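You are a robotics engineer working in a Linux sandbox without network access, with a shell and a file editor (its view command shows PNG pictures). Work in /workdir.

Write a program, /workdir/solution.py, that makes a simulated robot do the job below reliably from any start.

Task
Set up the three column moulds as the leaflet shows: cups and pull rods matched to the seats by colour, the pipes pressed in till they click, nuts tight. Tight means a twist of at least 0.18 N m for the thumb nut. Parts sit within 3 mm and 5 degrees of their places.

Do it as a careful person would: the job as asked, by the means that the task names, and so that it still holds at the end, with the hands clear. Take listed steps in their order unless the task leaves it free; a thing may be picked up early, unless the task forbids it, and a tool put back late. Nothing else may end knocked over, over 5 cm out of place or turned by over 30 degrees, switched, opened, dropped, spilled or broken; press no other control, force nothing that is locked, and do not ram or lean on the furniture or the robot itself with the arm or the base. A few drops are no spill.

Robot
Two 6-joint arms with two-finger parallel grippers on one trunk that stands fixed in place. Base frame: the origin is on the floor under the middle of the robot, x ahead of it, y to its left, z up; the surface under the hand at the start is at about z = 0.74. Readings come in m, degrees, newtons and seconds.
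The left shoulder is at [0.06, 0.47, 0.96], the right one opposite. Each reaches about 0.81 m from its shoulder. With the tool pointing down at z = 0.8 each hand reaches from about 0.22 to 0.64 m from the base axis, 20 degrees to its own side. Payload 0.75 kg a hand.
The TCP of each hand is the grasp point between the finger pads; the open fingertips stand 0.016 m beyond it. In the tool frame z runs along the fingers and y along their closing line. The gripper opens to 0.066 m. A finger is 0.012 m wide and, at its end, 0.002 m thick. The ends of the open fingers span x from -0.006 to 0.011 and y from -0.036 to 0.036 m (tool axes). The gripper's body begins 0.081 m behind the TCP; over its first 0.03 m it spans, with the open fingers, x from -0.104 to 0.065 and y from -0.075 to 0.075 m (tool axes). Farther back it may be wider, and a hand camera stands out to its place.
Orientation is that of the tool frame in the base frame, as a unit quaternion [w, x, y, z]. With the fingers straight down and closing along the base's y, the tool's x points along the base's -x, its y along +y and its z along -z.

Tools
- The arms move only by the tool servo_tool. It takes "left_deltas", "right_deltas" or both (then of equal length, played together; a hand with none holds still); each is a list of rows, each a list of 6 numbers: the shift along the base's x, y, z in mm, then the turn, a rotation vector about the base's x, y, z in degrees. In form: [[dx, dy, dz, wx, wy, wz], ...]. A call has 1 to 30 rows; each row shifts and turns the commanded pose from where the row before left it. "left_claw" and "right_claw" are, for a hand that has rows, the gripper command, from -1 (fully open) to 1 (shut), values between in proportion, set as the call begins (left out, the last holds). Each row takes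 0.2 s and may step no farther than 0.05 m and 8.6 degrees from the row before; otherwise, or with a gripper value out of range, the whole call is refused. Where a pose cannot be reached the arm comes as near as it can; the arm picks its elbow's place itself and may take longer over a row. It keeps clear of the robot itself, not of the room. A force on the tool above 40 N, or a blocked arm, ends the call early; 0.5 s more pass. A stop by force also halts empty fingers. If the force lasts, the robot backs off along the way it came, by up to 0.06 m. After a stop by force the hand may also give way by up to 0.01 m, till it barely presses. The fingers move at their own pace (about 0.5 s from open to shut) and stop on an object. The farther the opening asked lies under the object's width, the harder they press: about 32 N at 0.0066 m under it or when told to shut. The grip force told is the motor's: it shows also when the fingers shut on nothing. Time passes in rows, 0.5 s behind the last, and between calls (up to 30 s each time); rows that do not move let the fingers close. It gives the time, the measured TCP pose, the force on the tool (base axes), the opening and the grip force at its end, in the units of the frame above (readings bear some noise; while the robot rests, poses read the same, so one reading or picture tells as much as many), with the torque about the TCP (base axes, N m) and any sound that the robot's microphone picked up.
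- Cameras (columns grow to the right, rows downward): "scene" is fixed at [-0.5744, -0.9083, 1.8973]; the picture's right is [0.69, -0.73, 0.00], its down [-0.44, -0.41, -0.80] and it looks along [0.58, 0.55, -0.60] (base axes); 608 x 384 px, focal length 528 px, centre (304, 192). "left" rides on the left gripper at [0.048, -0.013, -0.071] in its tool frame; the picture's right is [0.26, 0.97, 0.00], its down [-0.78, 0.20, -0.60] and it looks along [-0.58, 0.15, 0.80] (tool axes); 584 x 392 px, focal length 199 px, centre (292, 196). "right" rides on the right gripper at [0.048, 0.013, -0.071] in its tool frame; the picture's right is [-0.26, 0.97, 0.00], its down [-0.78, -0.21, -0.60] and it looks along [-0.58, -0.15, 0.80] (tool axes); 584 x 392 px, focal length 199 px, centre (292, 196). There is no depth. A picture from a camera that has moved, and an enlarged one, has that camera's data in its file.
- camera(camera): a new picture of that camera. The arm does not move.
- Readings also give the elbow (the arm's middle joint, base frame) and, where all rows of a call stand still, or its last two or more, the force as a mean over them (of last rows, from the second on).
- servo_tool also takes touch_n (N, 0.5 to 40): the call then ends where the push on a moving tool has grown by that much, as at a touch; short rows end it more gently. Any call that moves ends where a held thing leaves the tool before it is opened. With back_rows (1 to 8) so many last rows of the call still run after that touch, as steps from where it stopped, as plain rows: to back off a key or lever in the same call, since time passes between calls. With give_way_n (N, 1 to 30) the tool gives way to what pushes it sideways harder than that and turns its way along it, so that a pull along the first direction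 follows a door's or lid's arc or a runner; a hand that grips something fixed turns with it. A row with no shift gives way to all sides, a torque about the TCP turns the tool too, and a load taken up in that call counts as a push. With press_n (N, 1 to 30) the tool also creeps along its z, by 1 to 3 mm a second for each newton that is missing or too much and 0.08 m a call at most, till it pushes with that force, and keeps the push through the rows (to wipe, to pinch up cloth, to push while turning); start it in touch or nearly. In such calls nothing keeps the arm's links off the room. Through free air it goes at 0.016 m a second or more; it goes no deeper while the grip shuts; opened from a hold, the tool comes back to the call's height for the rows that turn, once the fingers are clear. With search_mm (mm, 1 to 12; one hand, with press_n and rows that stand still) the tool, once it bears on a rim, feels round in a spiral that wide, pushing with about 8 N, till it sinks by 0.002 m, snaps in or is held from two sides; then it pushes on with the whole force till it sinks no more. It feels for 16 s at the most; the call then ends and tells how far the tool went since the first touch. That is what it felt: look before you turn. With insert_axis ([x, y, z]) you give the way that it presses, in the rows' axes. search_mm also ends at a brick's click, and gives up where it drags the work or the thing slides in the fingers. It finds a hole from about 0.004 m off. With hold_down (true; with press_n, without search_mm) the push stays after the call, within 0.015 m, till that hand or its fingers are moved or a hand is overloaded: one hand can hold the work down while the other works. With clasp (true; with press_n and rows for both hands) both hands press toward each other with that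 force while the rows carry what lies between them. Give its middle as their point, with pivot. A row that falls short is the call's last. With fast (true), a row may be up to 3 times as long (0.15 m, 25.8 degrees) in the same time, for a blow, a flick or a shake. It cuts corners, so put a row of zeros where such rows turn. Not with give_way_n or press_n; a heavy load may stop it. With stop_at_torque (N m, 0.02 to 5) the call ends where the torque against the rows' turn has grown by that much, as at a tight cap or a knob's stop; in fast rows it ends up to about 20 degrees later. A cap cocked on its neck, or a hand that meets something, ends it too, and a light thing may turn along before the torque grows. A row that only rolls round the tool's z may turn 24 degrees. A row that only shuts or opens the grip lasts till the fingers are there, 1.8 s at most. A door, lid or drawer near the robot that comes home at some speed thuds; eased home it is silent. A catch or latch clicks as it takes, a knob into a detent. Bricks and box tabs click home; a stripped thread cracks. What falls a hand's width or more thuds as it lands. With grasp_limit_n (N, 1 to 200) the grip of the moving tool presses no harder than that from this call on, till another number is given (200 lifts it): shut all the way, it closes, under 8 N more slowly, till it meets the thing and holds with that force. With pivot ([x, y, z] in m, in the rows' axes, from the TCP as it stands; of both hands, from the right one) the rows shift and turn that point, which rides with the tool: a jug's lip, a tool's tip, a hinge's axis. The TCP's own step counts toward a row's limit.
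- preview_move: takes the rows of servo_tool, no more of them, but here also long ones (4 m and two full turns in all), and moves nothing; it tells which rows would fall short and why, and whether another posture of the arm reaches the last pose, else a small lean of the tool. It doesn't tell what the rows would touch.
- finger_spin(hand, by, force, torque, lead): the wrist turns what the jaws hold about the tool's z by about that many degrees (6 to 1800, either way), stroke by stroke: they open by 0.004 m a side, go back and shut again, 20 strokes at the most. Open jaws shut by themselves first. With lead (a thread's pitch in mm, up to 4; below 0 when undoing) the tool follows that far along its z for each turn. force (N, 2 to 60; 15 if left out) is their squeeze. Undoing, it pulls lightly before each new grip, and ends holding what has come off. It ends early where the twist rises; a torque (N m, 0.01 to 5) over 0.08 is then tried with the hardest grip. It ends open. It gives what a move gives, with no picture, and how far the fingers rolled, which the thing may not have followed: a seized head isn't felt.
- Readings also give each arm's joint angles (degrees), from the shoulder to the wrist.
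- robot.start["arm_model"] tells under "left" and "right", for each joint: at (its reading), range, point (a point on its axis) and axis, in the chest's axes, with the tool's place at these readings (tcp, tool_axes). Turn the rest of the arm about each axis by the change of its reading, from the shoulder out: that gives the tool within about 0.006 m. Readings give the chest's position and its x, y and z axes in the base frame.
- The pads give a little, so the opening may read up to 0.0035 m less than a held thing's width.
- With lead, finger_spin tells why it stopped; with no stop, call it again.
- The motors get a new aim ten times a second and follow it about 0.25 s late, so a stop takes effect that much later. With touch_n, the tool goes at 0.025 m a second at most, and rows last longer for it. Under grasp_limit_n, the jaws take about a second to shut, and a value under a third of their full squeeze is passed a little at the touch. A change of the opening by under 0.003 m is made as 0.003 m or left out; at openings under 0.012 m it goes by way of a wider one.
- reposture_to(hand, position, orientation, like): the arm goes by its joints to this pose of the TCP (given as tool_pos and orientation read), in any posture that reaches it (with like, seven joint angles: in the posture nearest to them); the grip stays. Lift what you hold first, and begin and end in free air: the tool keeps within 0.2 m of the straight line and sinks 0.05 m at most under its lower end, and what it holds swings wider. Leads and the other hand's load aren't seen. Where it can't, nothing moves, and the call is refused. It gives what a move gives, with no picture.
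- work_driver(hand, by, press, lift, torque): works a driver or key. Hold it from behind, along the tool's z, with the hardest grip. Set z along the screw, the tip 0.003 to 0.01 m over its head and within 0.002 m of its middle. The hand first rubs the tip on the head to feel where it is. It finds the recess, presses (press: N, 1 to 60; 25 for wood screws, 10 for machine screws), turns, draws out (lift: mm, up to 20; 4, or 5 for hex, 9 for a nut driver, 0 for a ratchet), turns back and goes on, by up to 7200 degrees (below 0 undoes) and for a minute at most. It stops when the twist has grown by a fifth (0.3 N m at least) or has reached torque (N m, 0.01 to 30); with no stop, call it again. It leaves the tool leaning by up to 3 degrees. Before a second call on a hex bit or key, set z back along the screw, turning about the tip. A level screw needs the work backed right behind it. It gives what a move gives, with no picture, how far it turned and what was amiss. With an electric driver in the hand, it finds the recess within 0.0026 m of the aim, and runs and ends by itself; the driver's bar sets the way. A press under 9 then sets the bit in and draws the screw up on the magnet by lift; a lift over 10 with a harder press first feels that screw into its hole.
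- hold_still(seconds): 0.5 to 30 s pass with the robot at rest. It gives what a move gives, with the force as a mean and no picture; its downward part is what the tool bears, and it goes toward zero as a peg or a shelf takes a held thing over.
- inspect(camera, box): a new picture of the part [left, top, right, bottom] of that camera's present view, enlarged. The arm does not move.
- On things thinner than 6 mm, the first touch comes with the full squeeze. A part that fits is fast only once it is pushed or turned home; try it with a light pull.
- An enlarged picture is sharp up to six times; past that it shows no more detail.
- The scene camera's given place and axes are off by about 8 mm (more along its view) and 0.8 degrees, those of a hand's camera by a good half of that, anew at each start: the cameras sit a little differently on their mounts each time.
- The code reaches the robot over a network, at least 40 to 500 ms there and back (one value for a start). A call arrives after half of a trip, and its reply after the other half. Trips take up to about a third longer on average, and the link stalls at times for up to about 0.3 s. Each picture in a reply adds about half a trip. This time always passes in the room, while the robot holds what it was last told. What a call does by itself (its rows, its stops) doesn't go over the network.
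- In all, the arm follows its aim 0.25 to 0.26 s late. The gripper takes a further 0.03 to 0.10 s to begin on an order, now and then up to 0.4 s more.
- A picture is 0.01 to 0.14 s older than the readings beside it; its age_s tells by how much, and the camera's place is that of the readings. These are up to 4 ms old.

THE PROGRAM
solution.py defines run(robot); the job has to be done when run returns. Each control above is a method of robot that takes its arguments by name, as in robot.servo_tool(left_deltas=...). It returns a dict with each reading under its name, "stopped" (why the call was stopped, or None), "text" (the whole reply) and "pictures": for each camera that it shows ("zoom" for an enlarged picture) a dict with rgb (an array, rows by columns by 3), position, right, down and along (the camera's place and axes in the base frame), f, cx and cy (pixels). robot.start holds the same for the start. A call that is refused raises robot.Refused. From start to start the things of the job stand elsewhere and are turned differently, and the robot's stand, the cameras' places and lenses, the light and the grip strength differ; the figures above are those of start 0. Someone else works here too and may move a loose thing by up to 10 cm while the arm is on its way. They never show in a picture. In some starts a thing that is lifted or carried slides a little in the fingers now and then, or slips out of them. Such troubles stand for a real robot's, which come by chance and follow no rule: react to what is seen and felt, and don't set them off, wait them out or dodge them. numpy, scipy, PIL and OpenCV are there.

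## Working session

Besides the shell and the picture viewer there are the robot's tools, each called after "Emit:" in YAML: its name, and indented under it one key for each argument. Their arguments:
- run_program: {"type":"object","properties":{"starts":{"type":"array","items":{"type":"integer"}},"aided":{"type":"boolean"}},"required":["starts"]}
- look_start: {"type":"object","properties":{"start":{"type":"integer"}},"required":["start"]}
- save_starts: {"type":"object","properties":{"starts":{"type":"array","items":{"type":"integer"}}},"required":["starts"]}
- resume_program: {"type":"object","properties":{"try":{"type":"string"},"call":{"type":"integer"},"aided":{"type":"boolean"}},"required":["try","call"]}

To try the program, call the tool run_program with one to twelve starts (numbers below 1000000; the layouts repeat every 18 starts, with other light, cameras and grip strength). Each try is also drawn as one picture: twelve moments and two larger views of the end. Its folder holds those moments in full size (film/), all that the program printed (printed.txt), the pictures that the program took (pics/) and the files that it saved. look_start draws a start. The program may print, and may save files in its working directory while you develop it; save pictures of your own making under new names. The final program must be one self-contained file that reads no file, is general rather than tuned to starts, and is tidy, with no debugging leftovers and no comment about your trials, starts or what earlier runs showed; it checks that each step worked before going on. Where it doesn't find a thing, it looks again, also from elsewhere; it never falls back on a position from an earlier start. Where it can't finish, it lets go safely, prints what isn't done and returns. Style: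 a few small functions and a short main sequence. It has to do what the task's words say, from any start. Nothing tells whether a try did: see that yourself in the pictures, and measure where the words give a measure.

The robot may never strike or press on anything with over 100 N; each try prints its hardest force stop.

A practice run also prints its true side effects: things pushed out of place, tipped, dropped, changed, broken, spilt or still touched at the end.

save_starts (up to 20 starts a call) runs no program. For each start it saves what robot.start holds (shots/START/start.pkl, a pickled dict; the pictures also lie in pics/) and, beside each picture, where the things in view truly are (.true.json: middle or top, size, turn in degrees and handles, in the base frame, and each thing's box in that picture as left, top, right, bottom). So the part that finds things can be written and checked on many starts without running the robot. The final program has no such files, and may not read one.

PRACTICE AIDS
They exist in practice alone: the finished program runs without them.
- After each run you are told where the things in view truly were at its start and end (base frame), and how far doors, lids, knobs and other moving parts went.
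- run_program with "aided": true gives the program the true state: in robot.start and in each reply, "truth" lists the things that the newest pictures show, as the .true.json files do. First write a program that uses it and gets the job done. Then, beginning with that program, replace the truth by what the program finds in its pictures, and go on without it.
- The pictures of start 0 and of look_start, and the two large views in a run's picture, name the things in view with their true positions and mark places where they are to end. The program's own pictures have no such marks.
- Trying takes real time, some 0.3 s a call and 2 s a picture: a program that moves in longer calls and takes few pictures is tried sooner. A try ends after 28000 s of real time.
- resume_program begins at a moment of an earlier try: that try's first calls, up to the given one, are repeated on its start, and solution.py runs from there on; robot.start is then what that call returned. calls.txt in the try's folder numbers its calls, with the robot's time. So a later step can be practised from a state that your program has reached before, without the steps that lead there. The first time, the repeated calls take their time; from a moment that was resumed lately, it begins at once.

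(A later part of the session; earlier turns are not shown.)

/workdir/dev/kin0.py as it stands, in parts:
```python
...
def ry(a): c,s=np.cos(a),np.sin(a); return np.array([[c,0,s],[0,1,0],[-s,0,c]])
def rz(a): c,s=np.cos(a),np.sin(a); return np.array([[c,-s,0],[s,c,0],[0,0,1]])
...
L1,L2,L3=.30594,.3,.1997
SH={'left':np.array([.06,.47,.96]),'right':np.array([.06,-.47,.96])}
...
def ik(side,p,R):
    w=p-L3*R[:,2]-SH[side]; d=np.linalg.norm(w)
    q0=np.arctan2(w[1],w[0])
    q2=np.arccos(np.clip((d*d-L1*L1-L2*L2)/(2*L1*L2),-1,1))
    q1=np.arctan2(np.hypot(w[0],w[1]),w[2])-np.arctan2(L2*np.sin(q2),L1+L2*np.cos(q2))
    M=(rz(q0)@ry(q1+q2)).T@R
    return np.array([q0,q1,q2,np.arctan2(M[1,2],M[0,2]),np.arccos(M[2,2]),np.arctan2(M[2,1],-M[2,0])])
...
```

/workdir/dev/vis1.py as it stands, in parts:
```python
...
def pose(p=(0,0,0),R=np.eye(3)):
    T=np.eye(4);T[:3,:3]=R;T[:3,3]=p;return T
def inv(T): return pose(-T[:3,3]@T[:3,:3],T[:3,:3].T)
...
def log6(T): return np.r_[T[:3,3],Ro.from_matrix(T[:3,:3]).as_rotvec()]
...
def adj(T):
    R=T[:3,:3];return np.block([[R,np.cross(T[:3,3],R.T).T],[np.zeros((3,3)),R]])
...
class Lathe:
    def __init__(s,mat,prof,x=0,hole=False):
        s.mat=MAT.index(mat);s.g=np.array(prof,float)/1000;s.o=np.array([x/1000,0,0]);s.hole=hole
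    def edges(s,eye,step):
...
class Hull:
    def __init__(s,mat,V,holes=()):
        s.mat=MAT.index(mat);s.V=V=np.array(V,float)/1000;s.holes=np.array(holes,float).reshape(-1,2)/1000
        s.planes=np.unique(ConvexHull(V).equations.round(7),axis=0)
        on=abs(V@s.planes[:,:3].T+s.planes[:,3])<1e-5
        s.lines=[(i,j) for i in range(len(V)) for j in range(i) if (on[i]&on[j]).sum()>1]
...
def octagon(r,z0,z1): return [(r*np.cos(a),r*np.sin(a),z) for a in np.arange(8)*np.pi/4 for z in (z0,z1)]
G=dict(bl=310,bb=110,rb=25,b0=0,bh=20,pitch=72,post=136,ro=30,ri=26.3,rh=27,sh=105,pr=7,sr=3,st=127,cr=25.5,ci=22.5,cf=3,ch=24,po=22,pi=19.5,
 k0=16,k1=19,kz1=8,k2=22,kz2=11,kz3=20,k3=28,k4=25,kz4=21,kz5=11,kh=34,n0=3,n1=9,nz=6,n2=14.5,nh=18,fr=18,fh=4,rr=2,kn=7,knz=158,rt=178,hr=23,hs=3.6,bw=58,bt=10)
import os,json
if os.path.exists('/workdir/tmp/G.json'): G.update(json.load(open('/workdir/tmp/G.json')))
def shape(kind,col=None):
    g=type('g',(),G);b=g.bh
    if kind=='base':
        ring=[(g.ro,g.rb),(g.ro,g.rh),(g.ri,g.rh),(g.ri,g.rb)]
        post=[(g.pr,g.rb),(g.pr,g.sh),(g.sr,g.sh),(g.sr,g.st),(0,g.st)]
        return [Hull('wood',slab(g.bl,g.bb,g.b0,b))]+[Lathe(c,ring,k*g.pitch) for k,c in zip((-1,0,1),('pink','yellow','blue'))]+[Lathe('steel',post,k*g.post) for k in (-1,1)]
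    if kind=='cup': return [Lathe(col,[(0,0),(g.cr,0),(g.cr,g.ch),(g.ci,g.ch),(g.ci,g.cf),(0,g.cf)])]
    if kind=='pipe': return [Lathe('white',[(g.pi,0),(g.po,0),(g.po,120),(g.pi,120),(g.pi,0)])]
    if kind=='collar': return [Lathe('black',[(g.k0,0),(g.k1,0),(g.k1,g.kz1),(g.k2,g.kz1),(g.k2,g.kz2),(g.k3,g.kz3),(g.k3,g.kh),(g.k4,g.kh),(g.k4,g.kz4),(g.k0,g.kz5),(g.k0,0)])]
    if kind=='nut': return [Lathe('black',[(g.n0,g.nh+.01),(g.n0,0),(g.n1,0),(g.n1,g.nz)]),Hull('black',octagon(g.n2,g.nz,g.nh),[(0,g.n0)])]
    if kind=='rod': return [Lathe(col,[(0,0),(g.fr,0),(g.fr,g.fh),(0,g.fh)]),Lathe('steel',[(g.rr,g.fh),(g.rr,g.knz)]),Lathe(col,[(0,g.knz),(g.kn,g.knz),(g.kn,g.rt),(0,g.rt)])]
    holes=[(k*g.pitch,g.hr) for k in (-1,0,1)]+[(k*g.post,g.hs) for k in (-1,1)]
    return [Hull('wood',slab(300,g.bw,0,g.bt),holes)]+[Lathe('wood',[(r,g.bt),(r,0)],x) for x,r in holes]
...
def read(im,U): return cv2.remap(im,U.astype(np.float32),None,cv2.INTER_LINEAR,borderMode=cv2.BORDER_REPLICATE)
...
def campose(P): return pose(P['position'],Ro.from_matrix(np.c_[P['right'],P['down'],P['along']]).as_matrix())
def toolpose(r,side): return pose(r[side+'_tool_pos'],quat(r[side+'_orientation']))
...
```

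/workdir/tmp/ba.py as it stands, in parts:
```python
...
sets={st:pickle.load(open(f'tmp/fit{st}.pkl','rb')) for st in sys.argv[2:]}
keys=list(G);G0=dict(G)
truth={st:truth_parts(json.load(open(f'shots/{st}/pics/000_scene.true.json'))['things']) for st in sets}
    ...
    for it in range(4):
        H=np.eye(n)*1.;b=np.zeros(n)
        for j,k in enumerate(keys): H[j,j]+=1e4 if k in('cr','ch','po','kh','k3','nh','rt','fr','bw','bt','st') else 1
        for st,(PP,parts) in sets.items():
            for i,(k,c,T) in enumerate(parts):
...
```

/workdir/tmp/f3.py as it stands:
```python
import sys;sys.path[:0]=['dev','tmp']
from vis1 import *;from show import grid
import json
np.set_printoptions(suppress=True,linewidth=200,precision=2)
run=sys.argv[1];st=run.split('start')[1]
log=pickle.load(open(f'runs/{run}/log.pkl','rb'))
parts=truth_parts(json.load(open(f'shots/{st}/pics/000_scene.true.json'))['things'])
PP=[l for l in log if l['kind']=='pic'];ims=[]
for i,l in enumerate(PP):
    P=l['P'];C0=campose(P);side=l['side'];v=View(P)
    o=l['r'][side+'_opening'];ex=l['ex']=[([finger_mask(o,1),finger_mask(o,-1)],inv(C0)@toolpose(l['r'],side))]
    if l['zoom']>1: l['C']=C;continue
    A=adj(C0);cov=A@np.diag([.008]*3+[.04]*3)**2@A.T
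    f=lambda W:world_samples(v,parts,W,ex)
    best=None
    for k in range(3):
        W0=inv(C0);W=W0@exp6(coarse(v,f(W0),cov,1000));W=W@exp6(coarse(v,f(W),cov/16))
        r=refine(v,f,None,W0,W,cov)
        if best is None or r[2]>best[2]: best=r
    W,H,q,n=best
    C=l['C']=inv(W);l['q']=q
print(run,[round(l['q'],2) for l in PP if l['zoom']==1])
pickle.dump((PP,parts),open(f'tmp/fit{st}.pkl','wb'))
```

View /workdir/tmp/a.png

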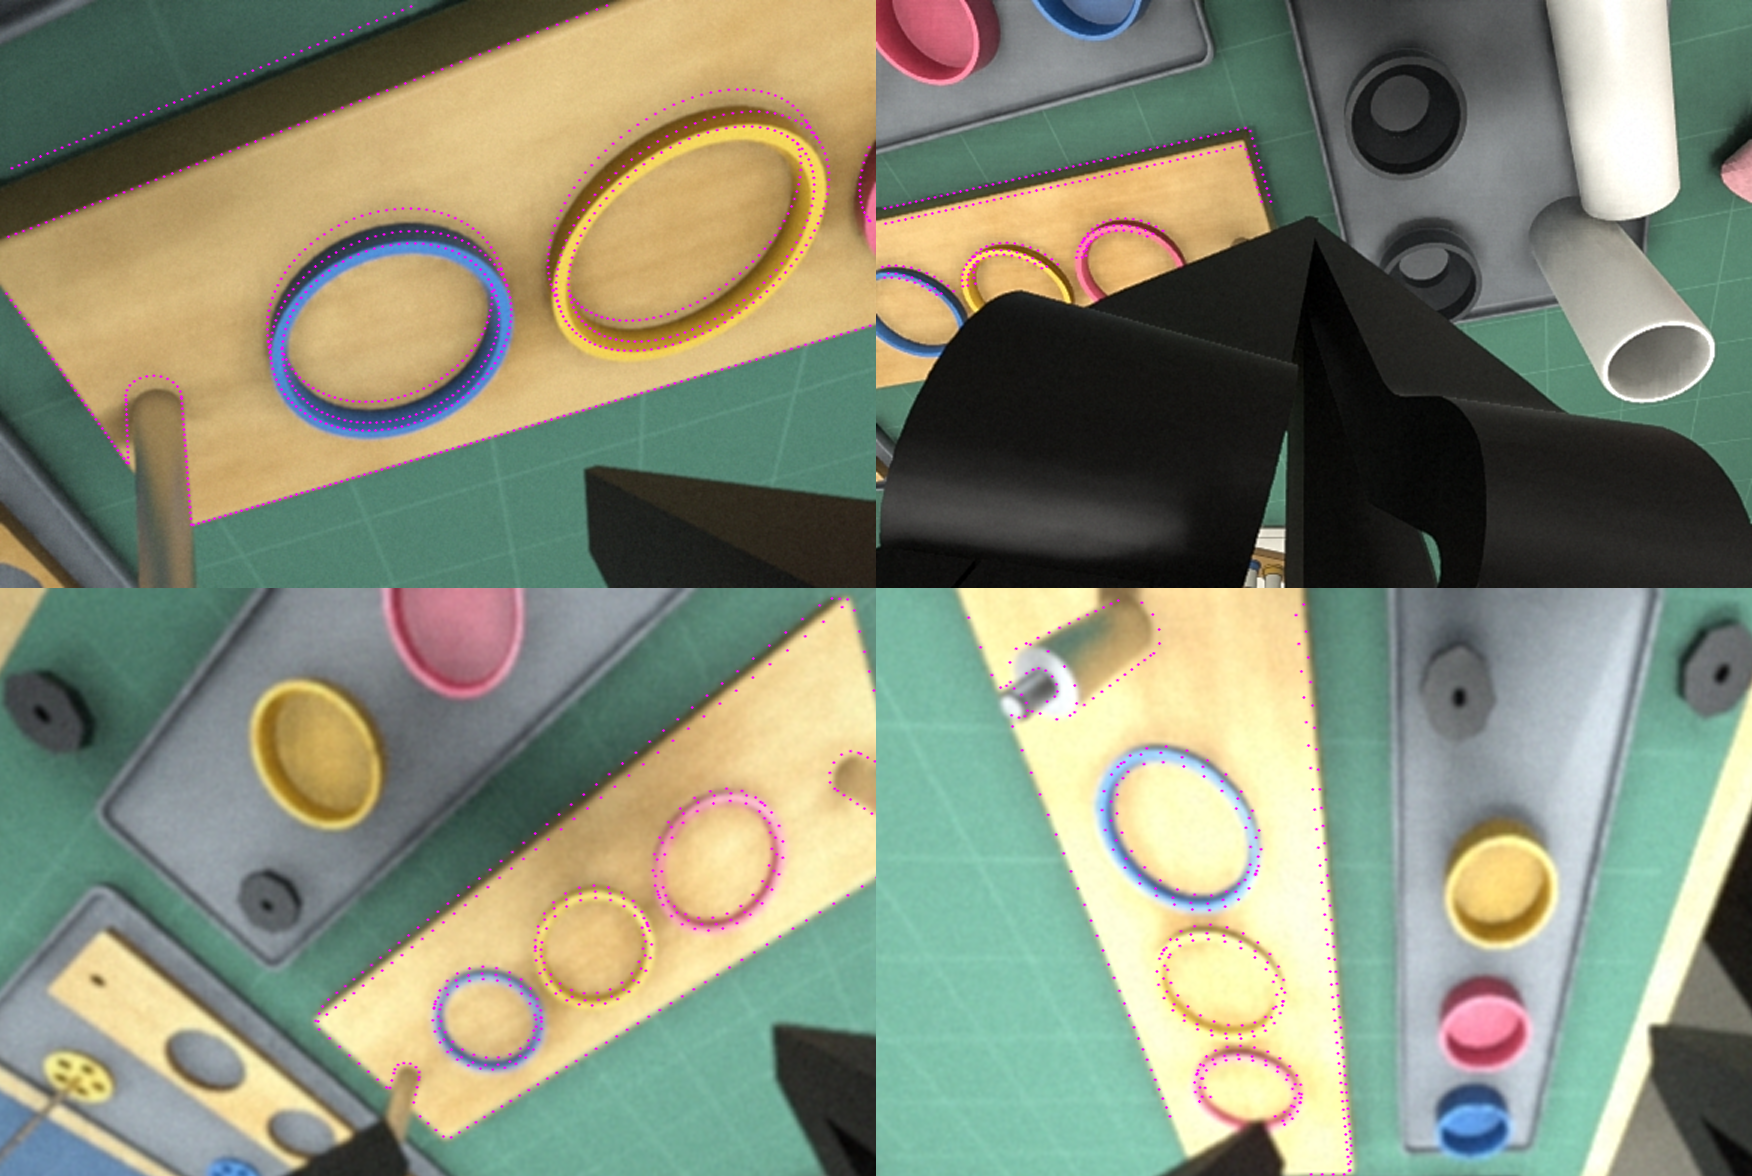

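```bash
cd /workdir; python3 - <<'E'
import json,pickle
s=open('dev/vis1.py').read()
s=s.replace("G=dict(bl=310,","G=dict(oy=3,ox=0,bl=310,").replace("def __init__(s,mat,prof,x=0,hole=False):","def __init__(s,mat,prof,x=0,y=0,hole=False):").replace("s.o=np.array([x/1000,0,0])","s.o=np.array([x/1000,y/1000,0])").replace("ring,k*g.pitch)","ring,k*g.pitch+g.ox,g.oy)").replace("post,k*g.post)","post,k*g.post+g.ox,g.oy)")
open('dev/vis1.py','w').write(s)
G=json.load(open('tmp/G.json'));G.update(bl=310,bb=110,bh=22,rb=22,rh=30,b0=0,pitch=72,post=137,ro=30.5,ri=27.5,sr=3,pr=7.5,sh=108,k1=18,kz1=9,k2=22,kz2=11);json.dump(G,open('tmp/G.json','w'))
s=open('tmp/ba.py').read()
s=s.replace("H=np.eye(n)*1.;b=np.zeros(n)","H=np.eye(n)*1.;b=np.zeros(n)\n        for st in sets:\n            for sd in ('left','right'): o=idx[st,sd];H[o:o+5,o:o+5]+=np.eye(5)*KW").replace("keys=list(G)","KW=float(os.environ.get('KW',1e14));keys=list(G)")
open('tmp/ba.py','w').write(s)
E
export OMP_NUM_THREADS=1; python3 tmp/f3.py 006_start12 | sed 's/np.float64//g' & python3 tmp/f3.py 006_start5 | sed 's/np.float64//g'; wait
python3 tmp/ba.py "(4,3,3,2,2,1.5,1.5)" 12 5;python3 tmp/err.py 12 5 | grep ' rms'
```

```text
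006_start5 [(0.74), (0.73), (0.72), (0.72), (0.69), (0.77), (0.72), (0.69), (0.73), (0.75), (0.72), (0.72), (0.72), (0.72), (0.65), (0.67), (0.68), (0.69), (0.7), (0.69), (0.74), (0.73), (0.72), (0.69), (0.64), (0.65), (0.67), (0.72), (0.72), (0.71), (0.67), (0.71), (0.7), (0.72), (0.72), (0.71), (0.72), (0.72), (0.74)]
006_start12 [(0.64), (0.58), (0.57), (0.55), (0.61), (0.62), (0.67), (0.68), (0.55), (0.52), (0.59), (0.58), (0.69), (0.65), (0.58), (0.54), (0.65), (0.62), (0.67), (0.62), (0.64), (0.68), (0.71), (0.71), (0.71), (0.72), (0.76), (0.74), (0.78), (0.69), (0.75), (0.69), (0.68), (0.79), (0.71), (0.72), (0.71), (0.7), (0.73), (0.69), (0.68), (0.72), (0.71), (0.69)]
4 0.5924747919063409
3 0.7115478353347808
3 0.7284830343780017
2 0.7317262313606452
2 0.7307503568879372
1.5 0.7325123806154935
1.5 0.7284527864983412
{'oy': 2.9, 'ox': 0.1, 'bl': 309.2, 'bb': 109.8, 'rb': 23.0, 'b0': 3.5, 'bh': 23.1, 'pitch': 71.8, 'post': 136.8, 'ro': 30.9, 'ri': 27.6, 'rh': 31.2, 'sh': 105.2, 'pr': 6.9, 'sr': 1.3, 'st': 127.0, 'cr': 25.8, 'ci': 23.5, 'cf': 2.2, 'ch': 23.6, 'po': 22.1, 'pi': 19.5, 'k0': 14.7, 'k1': 17.1, 'kz1': 10.5, 'k2': 23.8, 'kz2': 10.5, 'kz3': 18.0, 'k3': 28.0, 'k4': 24.8, 'kz4': 20.2, 'kz5': 9.6, 'kh': 33.6, 'n0': 2.8, 'n1': 8.9, 'nz': 5.9, 'n2': 14.4, 'nh': 18.0, 'fr': 18.1, 'fh': 5.4, 'rr': 1.9, 'kn': 7.5, 'knz': 158.3, 'rt': 177.9, 'hr': 23.1, 'hs': 3.3, 'bw': 57.9, 'bt': 9.3}
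12 [-0. -0. -0.  0. -0.] [-0. -0. -0.  0. -0.]
5 [ 0. -0.  0. -0. -0.] [ 0. -0. -0. -0. -0.]
12 right 0 rms mm [0.85 1.15 0.63] deg [0.21 0.19 0.13] mount [-0.52  0.2  -4.43] [ 0.57  0.04 -0.06] dq [ 0.92 -0.31  0.57 -1.94 -1.61 -1.95  0.    0.    0.    0.  ]  
12 right 1 rms mm [0.87 1.17 0.45] deg [0.19 0.14 0.13] mount [-0.68  0.51 -4.68] [ 0.57  0.01 -0.08] dq [ 0.93  0.5  -0.24 -1.92 -1.66 -1.95  0.05  0.93 -0.46 -0.87]  
12 right 2 rms mm [0.54 0.54 0.55] deg [0.18 0.13 0.04] mount [-0.82  0.32 -4.33] [ 0.53  0.04 -0.07] dq [ 0.6  -0.94  0.68 -2.25 -1.44 -2.25  0.07 -0.39 -0.23 -0.52] [-22.83  -6.79  -3.31] [-0.56  1.17 -0.03]
12 left 0 rms mm [0.54 1.9  0.64] deg [0.14 0.2  0.11] mount [ 2.19  0.5  -5.42] [ 0.19 -0.11 -0.17] dq [ 0.02 -0.77  0.84 -0.6  -1.28 -1.14  0.    0.    0.    0.  ]  
12 left 1 rms mm [0.47 1.31 0.36] deg [0.16 0.2  0.13] mount [ 2.21  1.05 -5.81] [ 0.18 -0.1  -0.16] dq [ 0.01  0.87 -2.23 -0.62 -1.48 -1.12  0.09  3.28  0.31 -1.75]  
12 left 2 rms mm [0.39 0.63 0.3 ] deg [0.13 0.09 0.17] mount [ 2.49  1.14 -5.02] [ 0.2  -0.22 -0.24] dq [ 0.13 -0.04  0.68 -1.1  -1.27 -0.8   0.03 -1.02  0.2  -0.12] [-2.33 14.22 -2.05] [ 0.74 -0.04  0.24]
5 right 0 rms mm [0.97 1.31 0.76] deg [0.29 0.23 0.14] mount [ 0.1  -4.29 -6.79] [0.05 0.58 0.39] dq [-1.21  0.08 -0.18  2.68  1.24 -0.22  0.    0.    0.    0.  ]  
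5 right 1 rms mm [1.09 1.05 0.65] deg [0.27 0.23 0.15] mount [ 0.03 -4.55 -6.47] [0.02 0.58 0.39] dq [-1.21 -0.63  2.44  2.68  1.29 -0.21  0.12 -2.74  0.21  0.64]  
5 right 2 rms mm [1.09 0.73 0.73] deg [0.14 0.15 0.11] mount [ 1.9  -4.9  -7.67] [-0.05  0.33  0.25] dq [-0.15 -2.68  1.51  2.58  1.06  0.65  0.28 -0.83  0.    1.31] [ 3.56 -9.74 -4.45] [-0.34  0.46 -0.09]
5 left 0 rms mm [2.08 2.25 0.9 ] deg [0.12 0.16 0.21] mount [-2.87  1.85  1.13] [ 0.47 -0.23 -0.1 ] dq [ 0.26 -1.13  1.26 -2.01 -2.31  0.53  0.    0.    0.    0.  ]  
5 left 1 rms mm [1.37 1.74 0.72] deg [0.24 0.22 0.2 ] mount [-2.97  2.23  0.91] [ 0.44 -0.19 -0.07] dq [ 0.29  1.3  -5.8  -2.1  -2.57  0.63  0.62  7.69  0.46 -3.07]  
5 left 2 rms mm [0.42 0.48 0.28] deg [0.14 0.06 0.04] mount [-2.43  1.73  2.95] [ 0.35 -0.18 -0.05] dq [ 0.03 -1.48  0.29 -1.73 -1.91  0.91  0.01 -0.46  0.05  0.36] [-20.59   7.63   0.14] [0.42 1.07 0.6 ]
```

```bash
cd /workdir; cat > tmp/err2.py <<'E'
import sys;sys.path[:0]=['dev','tmp']
from vis1 import *
np.set_printoptions(suppress=True,linewidth=200,precision=2)
def frames(side,q):
    A0=rz(q[0]);A=A0@ry(q[1]);B=A@ry(q[2]);C=B@rz(q[3]);E=C@ry(q[4]);R=E@rz(q[5])
    s=SH[side];e=s+L1*A[:,2];w=e+L2*B[:,2]
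    return [pose(s,np.eye(3)),pose(s,A0),pose(e,A),pose(w,B),pose(w,C),pose(w,E),pose(w+L3*R[:,2],R)],[(s,A0[:,2]),(s,A[:,1]),(e,B[:,1]),(w,C[:,2]),(w,E[:,1]),(w,R[:,2])]
data=[]
for st in ('12','5'):
  PP,parts=pickle.load(open(f'tmp/fit{st}.pkl','rb'))
  log=pickle.load(open(f'runs/006_start{st}/log.pkl','rb'))
  sg={};dirs=[]
  for l in log:
      if l['kind']=='move':
          d=ik(l['side'],l['cp'],l['cR'])-l['q0'];sg[l['side']]=np.clip(sg.get(l['side'],0)+d/D,-1,1)
      else: dirs.append(sg[l['side']])
  for side in ('right','left'):
    L=[(l,d) for l,d in zip(PP,dirs) if l['side']==side and l['zoom']==1]
    M0=inv(toolpose(L[0][0]['r'],side))@campose(L[0][0]['P'])
    F={};Y=[];
    for l,dr in L:
        C0=campose(l['P']);T=C0@inv(M0);q=ik(side,T[:3,3],T[:3,:3]);fr,ax=frames(side,q)
        S=[np.r_[np.cross(p,a),a] for p,a in ax];f={}
        com=fr[6][:3,3]-.12*fr[6][:3,2]
        for j in range(6):
            f[f'q{j}']=S[j];f[f'dir{j}']=S[j]*dr[j];f[f'sin{j}']=S[j]*np.sin(q[j]);f[f'cos{j}']=S[j]*np.cos(q[j]);f[f'lin{j}']=S[j]*q[j]
            tau=ax[j][1]@np.cross(com-ax[j][0],[0,0,-1])
            if j: f[f'g{j}']=S[j]*tau*3;f[f'sg{j}']=S[j]*np.tanh(tau*50)
            f[f'm{j}']=adj(C0)[:,j]
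            for k in range(6): f[f'fr{j}_{k}']=adj(fr[j])[:,k]
        W=np.diag([1000]*3+[4/D]*3)@adj(inv(C0))
        for k in f: F.setdefault(k,[]).append(W@f[k])
        Y.append(log6(inv(C0)@l['C'])*np.r_[[1000]*3,[4/D]*3])
    data.append(({k:np.ravel(v) for k,v in F.items()},np.ravel(Y)))
def fit(keys):
    tot=0;X=[];RR=[]
    for F,Y in data:
        A=np.array([F[k] for k in keys]).T;w=np.ones(len(Y))
        for it in range(4):
            x=np.linalg.solve(A.T@(A*w[:,None])+np.eye(len(keys))*1e3,A.T@(w*Y));r=Y-A@x;w=1/(1+r*r)
        tot+=np.log(1+r*r).mean();X.append(x);RR.append(r.reshape(-1,6))
    return tot,np.array(X),np.median(abs(np.vstack(RR)),0)*1.5/[1,1,1,4,4,4]
keys=[f'q{j}' for j in range(6)]+[f'm{j}' for j in range(6)]
print(fit(keys)[::2])
for it in range(9):
    c=sorted((fit(keys+[k])[0],k) for k in data[0][0] if k not in keys)
    keys.append(c[0][1]);print([(k,round(float(v),2)) for v,k in c[:5]],fit(keys)[2])
X=fit(keys)[1]
for k,x in zip(keys,X.T): print(k,x*1000)
E
python3 tmp/err2.py
cat > tmp/fr.py <<'E'
import sys;sys.path[:0]=['dev','tmp']
from vis1 import *
np.set_printoptions(suppress=True,linewidth=200,precision=2)
for st in ('12','5'):
  log=pickle.load(open(f'runs/006_start{st}/log.pkl','rb'))
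  for side in ('right','left'):
    rows=[]
    for l in log:
        if l['kind']=='move' and l['side']==side:
            c=ik(side,l['cp'],l['cR']);T=toolpose(l['r'],side);q=ik(side,T[:3,3],T[:3,:3]);rows.append(np.r_[c-l['q0'],c-q,q]/D)
    r=np.array(rows);o=[]
    for j in range(6):
        o.append(' '.join('%5.2f(%.2f)'%(r[k,6+j].mean(),r[k,6+j].std()) for k in (r[:,j]>3,r[:,j]<-3)))
    print(st,side,' | '.join(o))
E
python3 tmp/fr.py
```

```text
(np.float64(2.044676949950724), array([0.91, 1.48, 0.71, 0.15, 0.15, 0.12]))
[('fr0_0', 1.59), ('fr1_0', 1.69), ('fr3_2', 1.76), ('fr4_2', 1.76), ('fr5_0', 1.8)] [0.51 0.97 0.46 0.18 0.14 0.11]
[('fr0_4', 1.33), ('fr0_1', 1.44), ('fr1_0', 1.44), ('fr4_1', 1.45), ('fr5_1', 1.45)] [0.53 0.78 0.39 0.15 0.09 0.09]
[('fr0_1', 1.24), ('fr1_0', 1.25), ('fr3_2', 1.26), ('fr4_2', 1.26), ('fr5_0', 1.28)] [0.49 0.64 0.35 0.14 0.1  0.09]
[('fr0_3', 1.2), ('cos0', 1.21), ('lin0', 1.22), ('fr1_0', 1.22), ('fr0_2', 1.22)] [0.57 0.66 0.3  0.12 0.11 0.09]
[('fr0_2', 1.18), ('fr1_2', 1.18), ('cos0', 1.18), ('fr1_0', 1.18), ('lin0', 1.18)] [0.5  0.63 0.3  0.13 0.1  0.07]
[('cos0', 1.15), ('lin0', 1.16), ('fr1_0', 1.16), ('fr4_0', 1.16), ('sin0', 1.16)] [0.48 0.67 0.31 0.12 0.1  0.06]
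[('fr1_3', 1.14), ('cos4', 1.14), ('lin4', 1.14), ('fr1_1', 1.14), ('fr2_1', 1.14)] [0.47 0.66 0.3  0.13 0.11 0.06]
[('fr2_5', 1.13), ('cos4', 1.13), ('lin4', 1.13), ('fr5_3', 1.13), ('sg4', 1.13)] [0.45 0.66 0.3  0.12 0.11 0.06]
[('fr5_3', 1.12), ('fr2_2', 1.12), ('cos4', 1.12), ('lin4', 1.12), ('sg4', 1.12)] [0.43 0.66 0.32 0.13 0.09 0.07]
q0 [11.89  3.25 -8.76 13.9 ]
q1 [-19.05  -2.66 -13.68 -14.51]
q2 [ 7.13 -2.11 11.71 -3.65]
q3 [-38.25 -17.8   34.07 -28.96]
q4 [-25.61 -20.76  12.28 -35.22]
q5 [-19.67  -7.77   4.68   7.67]
m0 [-1.84  1.97  2.36 -2.11]
m1 [ 0.32  1.18 -4.39  2.29]
m2 [-4.22 -5.27 -8.6   2.25]
m3 [ 8.94  3.03 -0.54  6.67]
m4 [11.53  0.3   2.76 -7.14]
m5 [-15.85  -9.6    7.73   4.38]
fr0_0 [-2.62 -4.47  7.97 -7.58]
fr0_4 [13.61 -2.96  8.63 16.27]
fr0_1 [ 2.2   1.16 -3.1   1.79]
fr0_3 [-7.83  9.48 -4.69  5.26]
fr0_2 [0.06 2.49 0.45 2.41]
cos0 [-0.4   3.96  8.6  -5.09]
fr1_3 [ 3.09 -5.78  9.57 -0.35]
fr2_5 [ 0.2  -1.39 -6.43 -0.04]
fr5_3 [ 1.55 -5.64 -5.77  0.13]
12 right  0.53(0.33) -0.01(0.32) |  0.17(1.06) -1.00(0.90) |  0.80(1.02) -0.31(1.45) | -0.24(0.88) -0.86(0.71) | -0.38(1.12) -1.42(1.42) |  0.76(0.84) -0.09(0.48)
12 left -0.35(0.24) -0.28(0.40) | -0.72(1.14) -1.40(0.52) |  0.94(0.78)  1.14(1.80) |  0.62(1.00)  0.50(1.28) | -1.46(1.55) -1.15(0.72) |  0.04(1.02) -0.52(1.00)
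5 right  0.54(0.27)  0.06(0.52) | -0.41(1.16) -0.73(0.47) |  1.13(0.77)  1.81(1.92) | -0.67(1.69) -1.32(0.82) | -2.11(1.42) -0.92(1.03) |  0.36(1.18)  0.48(0.89)
5 left  0.24(0.25) -0.18(0.17) | -0.12(0.49) -1.42(0.64) |  0.42(0.79) -0.92(0.83) | -0.13(0.59) -0.40(0.69) |  0.34(0.82) -0.48(0.96) |  0.54(0.47) -0.00(0.52)
```

```bash
cd /workdir; ls -la . dev tmp runs; cat solution.py
```

```text
.:
total 40
drwxr-xr-x  8 agent agent 4096 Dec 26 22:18 .
drwxr-xr-x 22 root  root  4096 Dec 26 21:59 ..
drwxr-xr-x  3 agent agent 4096 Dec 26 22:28 dev
drwxr-xr-x  2 agent agent 4096 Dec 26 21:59 pics
drwxr-xr-x  9 agent agent 4096 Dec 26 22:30 runs
drwxr-xr-x 20 agent agent 4096 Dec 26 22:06 shots
-rw-r--r--  1 agent agent 2384 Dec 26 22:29 solution.py
drwxr-xr-x  3 agent agent 4096 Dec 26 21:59 start0
drwxr-xr-x  2 agent agent 4096 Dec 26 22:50 tmp

dev:
total 36
drwxr-xr-x 3 agent agent  4096 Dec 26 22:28 .
drwxr-xr-x 8 agent agent  4096 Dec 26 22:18 ..
drwxr-xr-x 2 agent agent  4096 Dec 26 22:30 __pycache__
-rw-r--r-- 1 agent agent  3341 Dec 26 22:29 kin0.py
-rw-r--r-- 1 agent agent  6438 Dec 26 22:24 vis0.py
-rw-r--r-- 1 agent agent 10762 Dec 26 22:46 vis1.py

runs:
total 36
drwxr-xr-x 9 agent agent 4096 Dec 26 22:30 .
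drwxr-xr-x 8 agent agent 4096 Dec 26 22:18 ..
drwxr-xr-x 3 agent agent 4096 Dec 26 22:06 002_start1
drwxr-xr-x 4 agent agent 4096 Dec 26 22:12 003_start0
drwxr-xr-x 4 agent agent 4096 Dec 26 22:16 004_start0
drwxr-xr-x 4 agent agent 4096 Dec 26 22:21 005_start13
drwxr-xr-x 4 agent agent 4096 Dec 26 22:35 006_start12
drwxr-xr-x 4 agent agent 4096 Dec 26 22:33 006_start3
drwxr-xr-x 4 agent agent 4096 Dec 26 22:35 006_start5

tmp:
total 108348
drwxr-xr-x 2 agent agent     4096 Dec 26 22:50 .
drwxr-xr-x 8 agent agent     4096 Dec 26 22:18 ..
-rw-r--r-- 1 agent agent     1234 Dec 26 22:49 G.json
-rw-r--r-- 1 agent agent  2527943 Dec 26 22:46 a.png
-rw-r--r-- 1 agent agent  4353901 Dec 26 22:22 b.png
-rw-r--r-- 1 agent agent     4086 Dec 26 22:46 ba.py
-rw-r--r-- 1 agent agent     1396 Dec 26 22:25 col.py
-rw-r--r-- 1 agent agent     1369 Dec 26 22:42 err.py
-rw-r--r-- 1 agent agent     2506 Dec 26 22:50 err2.py
-rw-r--r-- 1 agent agent     1158 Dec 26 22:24 f1.py
-rw-r--r-- 1 agent agent     1002 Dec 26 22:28 f2.py
-rw-r--r-- 1 agent agent     1064 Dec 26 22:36 f3.py
-rw-r--r-- 1 agent agent 40150360 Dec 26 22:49 fit12.pkl
-rw-r--r-- 1 agent agent 27677192 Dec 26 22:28 fit13.pkl
-rw-r--r-- 1 agent agent 29105939 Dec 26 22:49 fit5.pkl
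-rw-r--r-- 1 agent agent      628 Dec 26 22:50 fr.py
-rw-r--r-- 1 agent agent  2358562 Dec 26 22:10 m_scene0.png
-rw-r--r-- 1 agent agent  2290424 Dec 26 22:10 m_scene1.png
-rw-r--r-- 1 agent agent  2402718 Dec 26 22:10 m_scene2.png
-rw-r--r-- 1 agent agent      975 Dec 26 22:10 mont.py
-rw-r--r-- 1 agent agent      293 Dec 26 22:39 ov.py
-rw-r--r-- 1 agent agent      688 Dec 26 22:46 r1.py
-rw-r--r-- 1 agent agent      389 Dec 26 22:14 reach.py
-rw-r--r-- 1 agent agent      388 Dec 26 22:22 show.py
import sys; sys.path.insert(0,'/workdir/dev')
from kin0 import *
def run(robot):
    log=[];T={};rng=np.random.default_rng(int(robot.start['left_tool_pos'][0]*1e4))
    for t in robot.start['truth']: T.setdefault(t['name'],[]).append(np.array(t['centre']))
    B=T['column mould base'][0]*[1,1,0]+[0,0,.76];geo=B[0]>.504 and B[0]<.506
    R=Arm2(robot,'right',log);L=Arm2(robot,'left',log)
    L.go([.3,.42,1.05],ori(0,0))
    def tour(A,sg,n):
        k=0
        while k<n:
            yaw=sg*rng.uniform(-30,130);lean=rng.uniform(-10,40)
            if k%5==4: yaw=sg*rng.uniform(-130,-60);lean=rng.uniform(-35,-10)
            O=ori(yaw,lean);t=B+[rng.uniform(-.12,.0),rng.uniform(-.08,.08)-sg*.03,0]
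            p=t-rng.uniform(.17,.25)*O[:,2];q=ik(A.side,p,O)
            if p[2]<.93 or q[2]<20*D or q[4]<22*D or q[4]>110*D or abs(q[5])>165*D or abs(q[3])>100*D or p[1]*sg<-.23: continue
            A.goq(q);A.pic();k+=1
            if k%3==0:
                for j in range(2):
                    q=q+rng.normal(size=6)*1.3*D;A.goq(q)
                A.pic()
    R.go(R.p*[1,1,0]+[0,0,1.03],R.R)
    tour(R,1,14)
    if geo:
        R.go([.38,-.16,1.0],ori(0,15))
        R.go([.42,-.2,.90],ori(-10,25));R.pic()
        R.pic('post',B+[0,-.135,.08],3.5);R.pic('ring',B+[0,-.07,0],3)
        R.go([.36,-.16,.93],ori(0,0))
        R.go([.33,-.19,.82],ori(-10,15));R.pic()
        R.pic('nut',T['thumb nut'][0] if T['thumb nut'][0][0]>.35 else T['thumb nut'][1],4);R.pic('cup',T['yellow base cup'][0],2)
        R.go([.33,-.2,1.0],ori(0,0))
        R.go([.44,-.34,1.0],ori(-20,10));R.pic()
        R.pic('rod',T['blue pull rod'][0]+[0,0,.07],3);R.pic('rod',T['blue pull rod'][0]-[0,0,.085],5);R.pic('brace',T['wooden brace'][0]+[.07,0,0],3)
    R.go([.3,-.2,1.05],ori(0,0));R.go([.3,-.38,1.08],ori(0,0))
    tour(L,-1,14)
    if geo:
        L.go([.36,.08,1.0],ori(0,10));L.pic()
        C=sorted(T['pouring collar'],key=lambda c:c[0]);P=sorted(T['mould pipe'],key=lambda c:c[0])
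        L.pic('collar',C[1],5);L.pic('pipe',P[0]+[0,0,.03],2)
        L.go([.38,.06,.87],ori(0,15));L.pic()
        L.pic('collar',C[1],3);L.pic('collar',C[2],4)
        L.go([.36,.06,1.0],ori(0,10))
    L.go([.42,.1,.98],ori(-30,0))
    for c in (1,0,-1):
        L.goq(ik('left',L.p,L.R),n=3,left_claw=c);L.pic('claw');L.pic('clawz',L.p+.008*L.R[:,2],2)
    pickle.dump(log,open('log.pkl','wb'))
```

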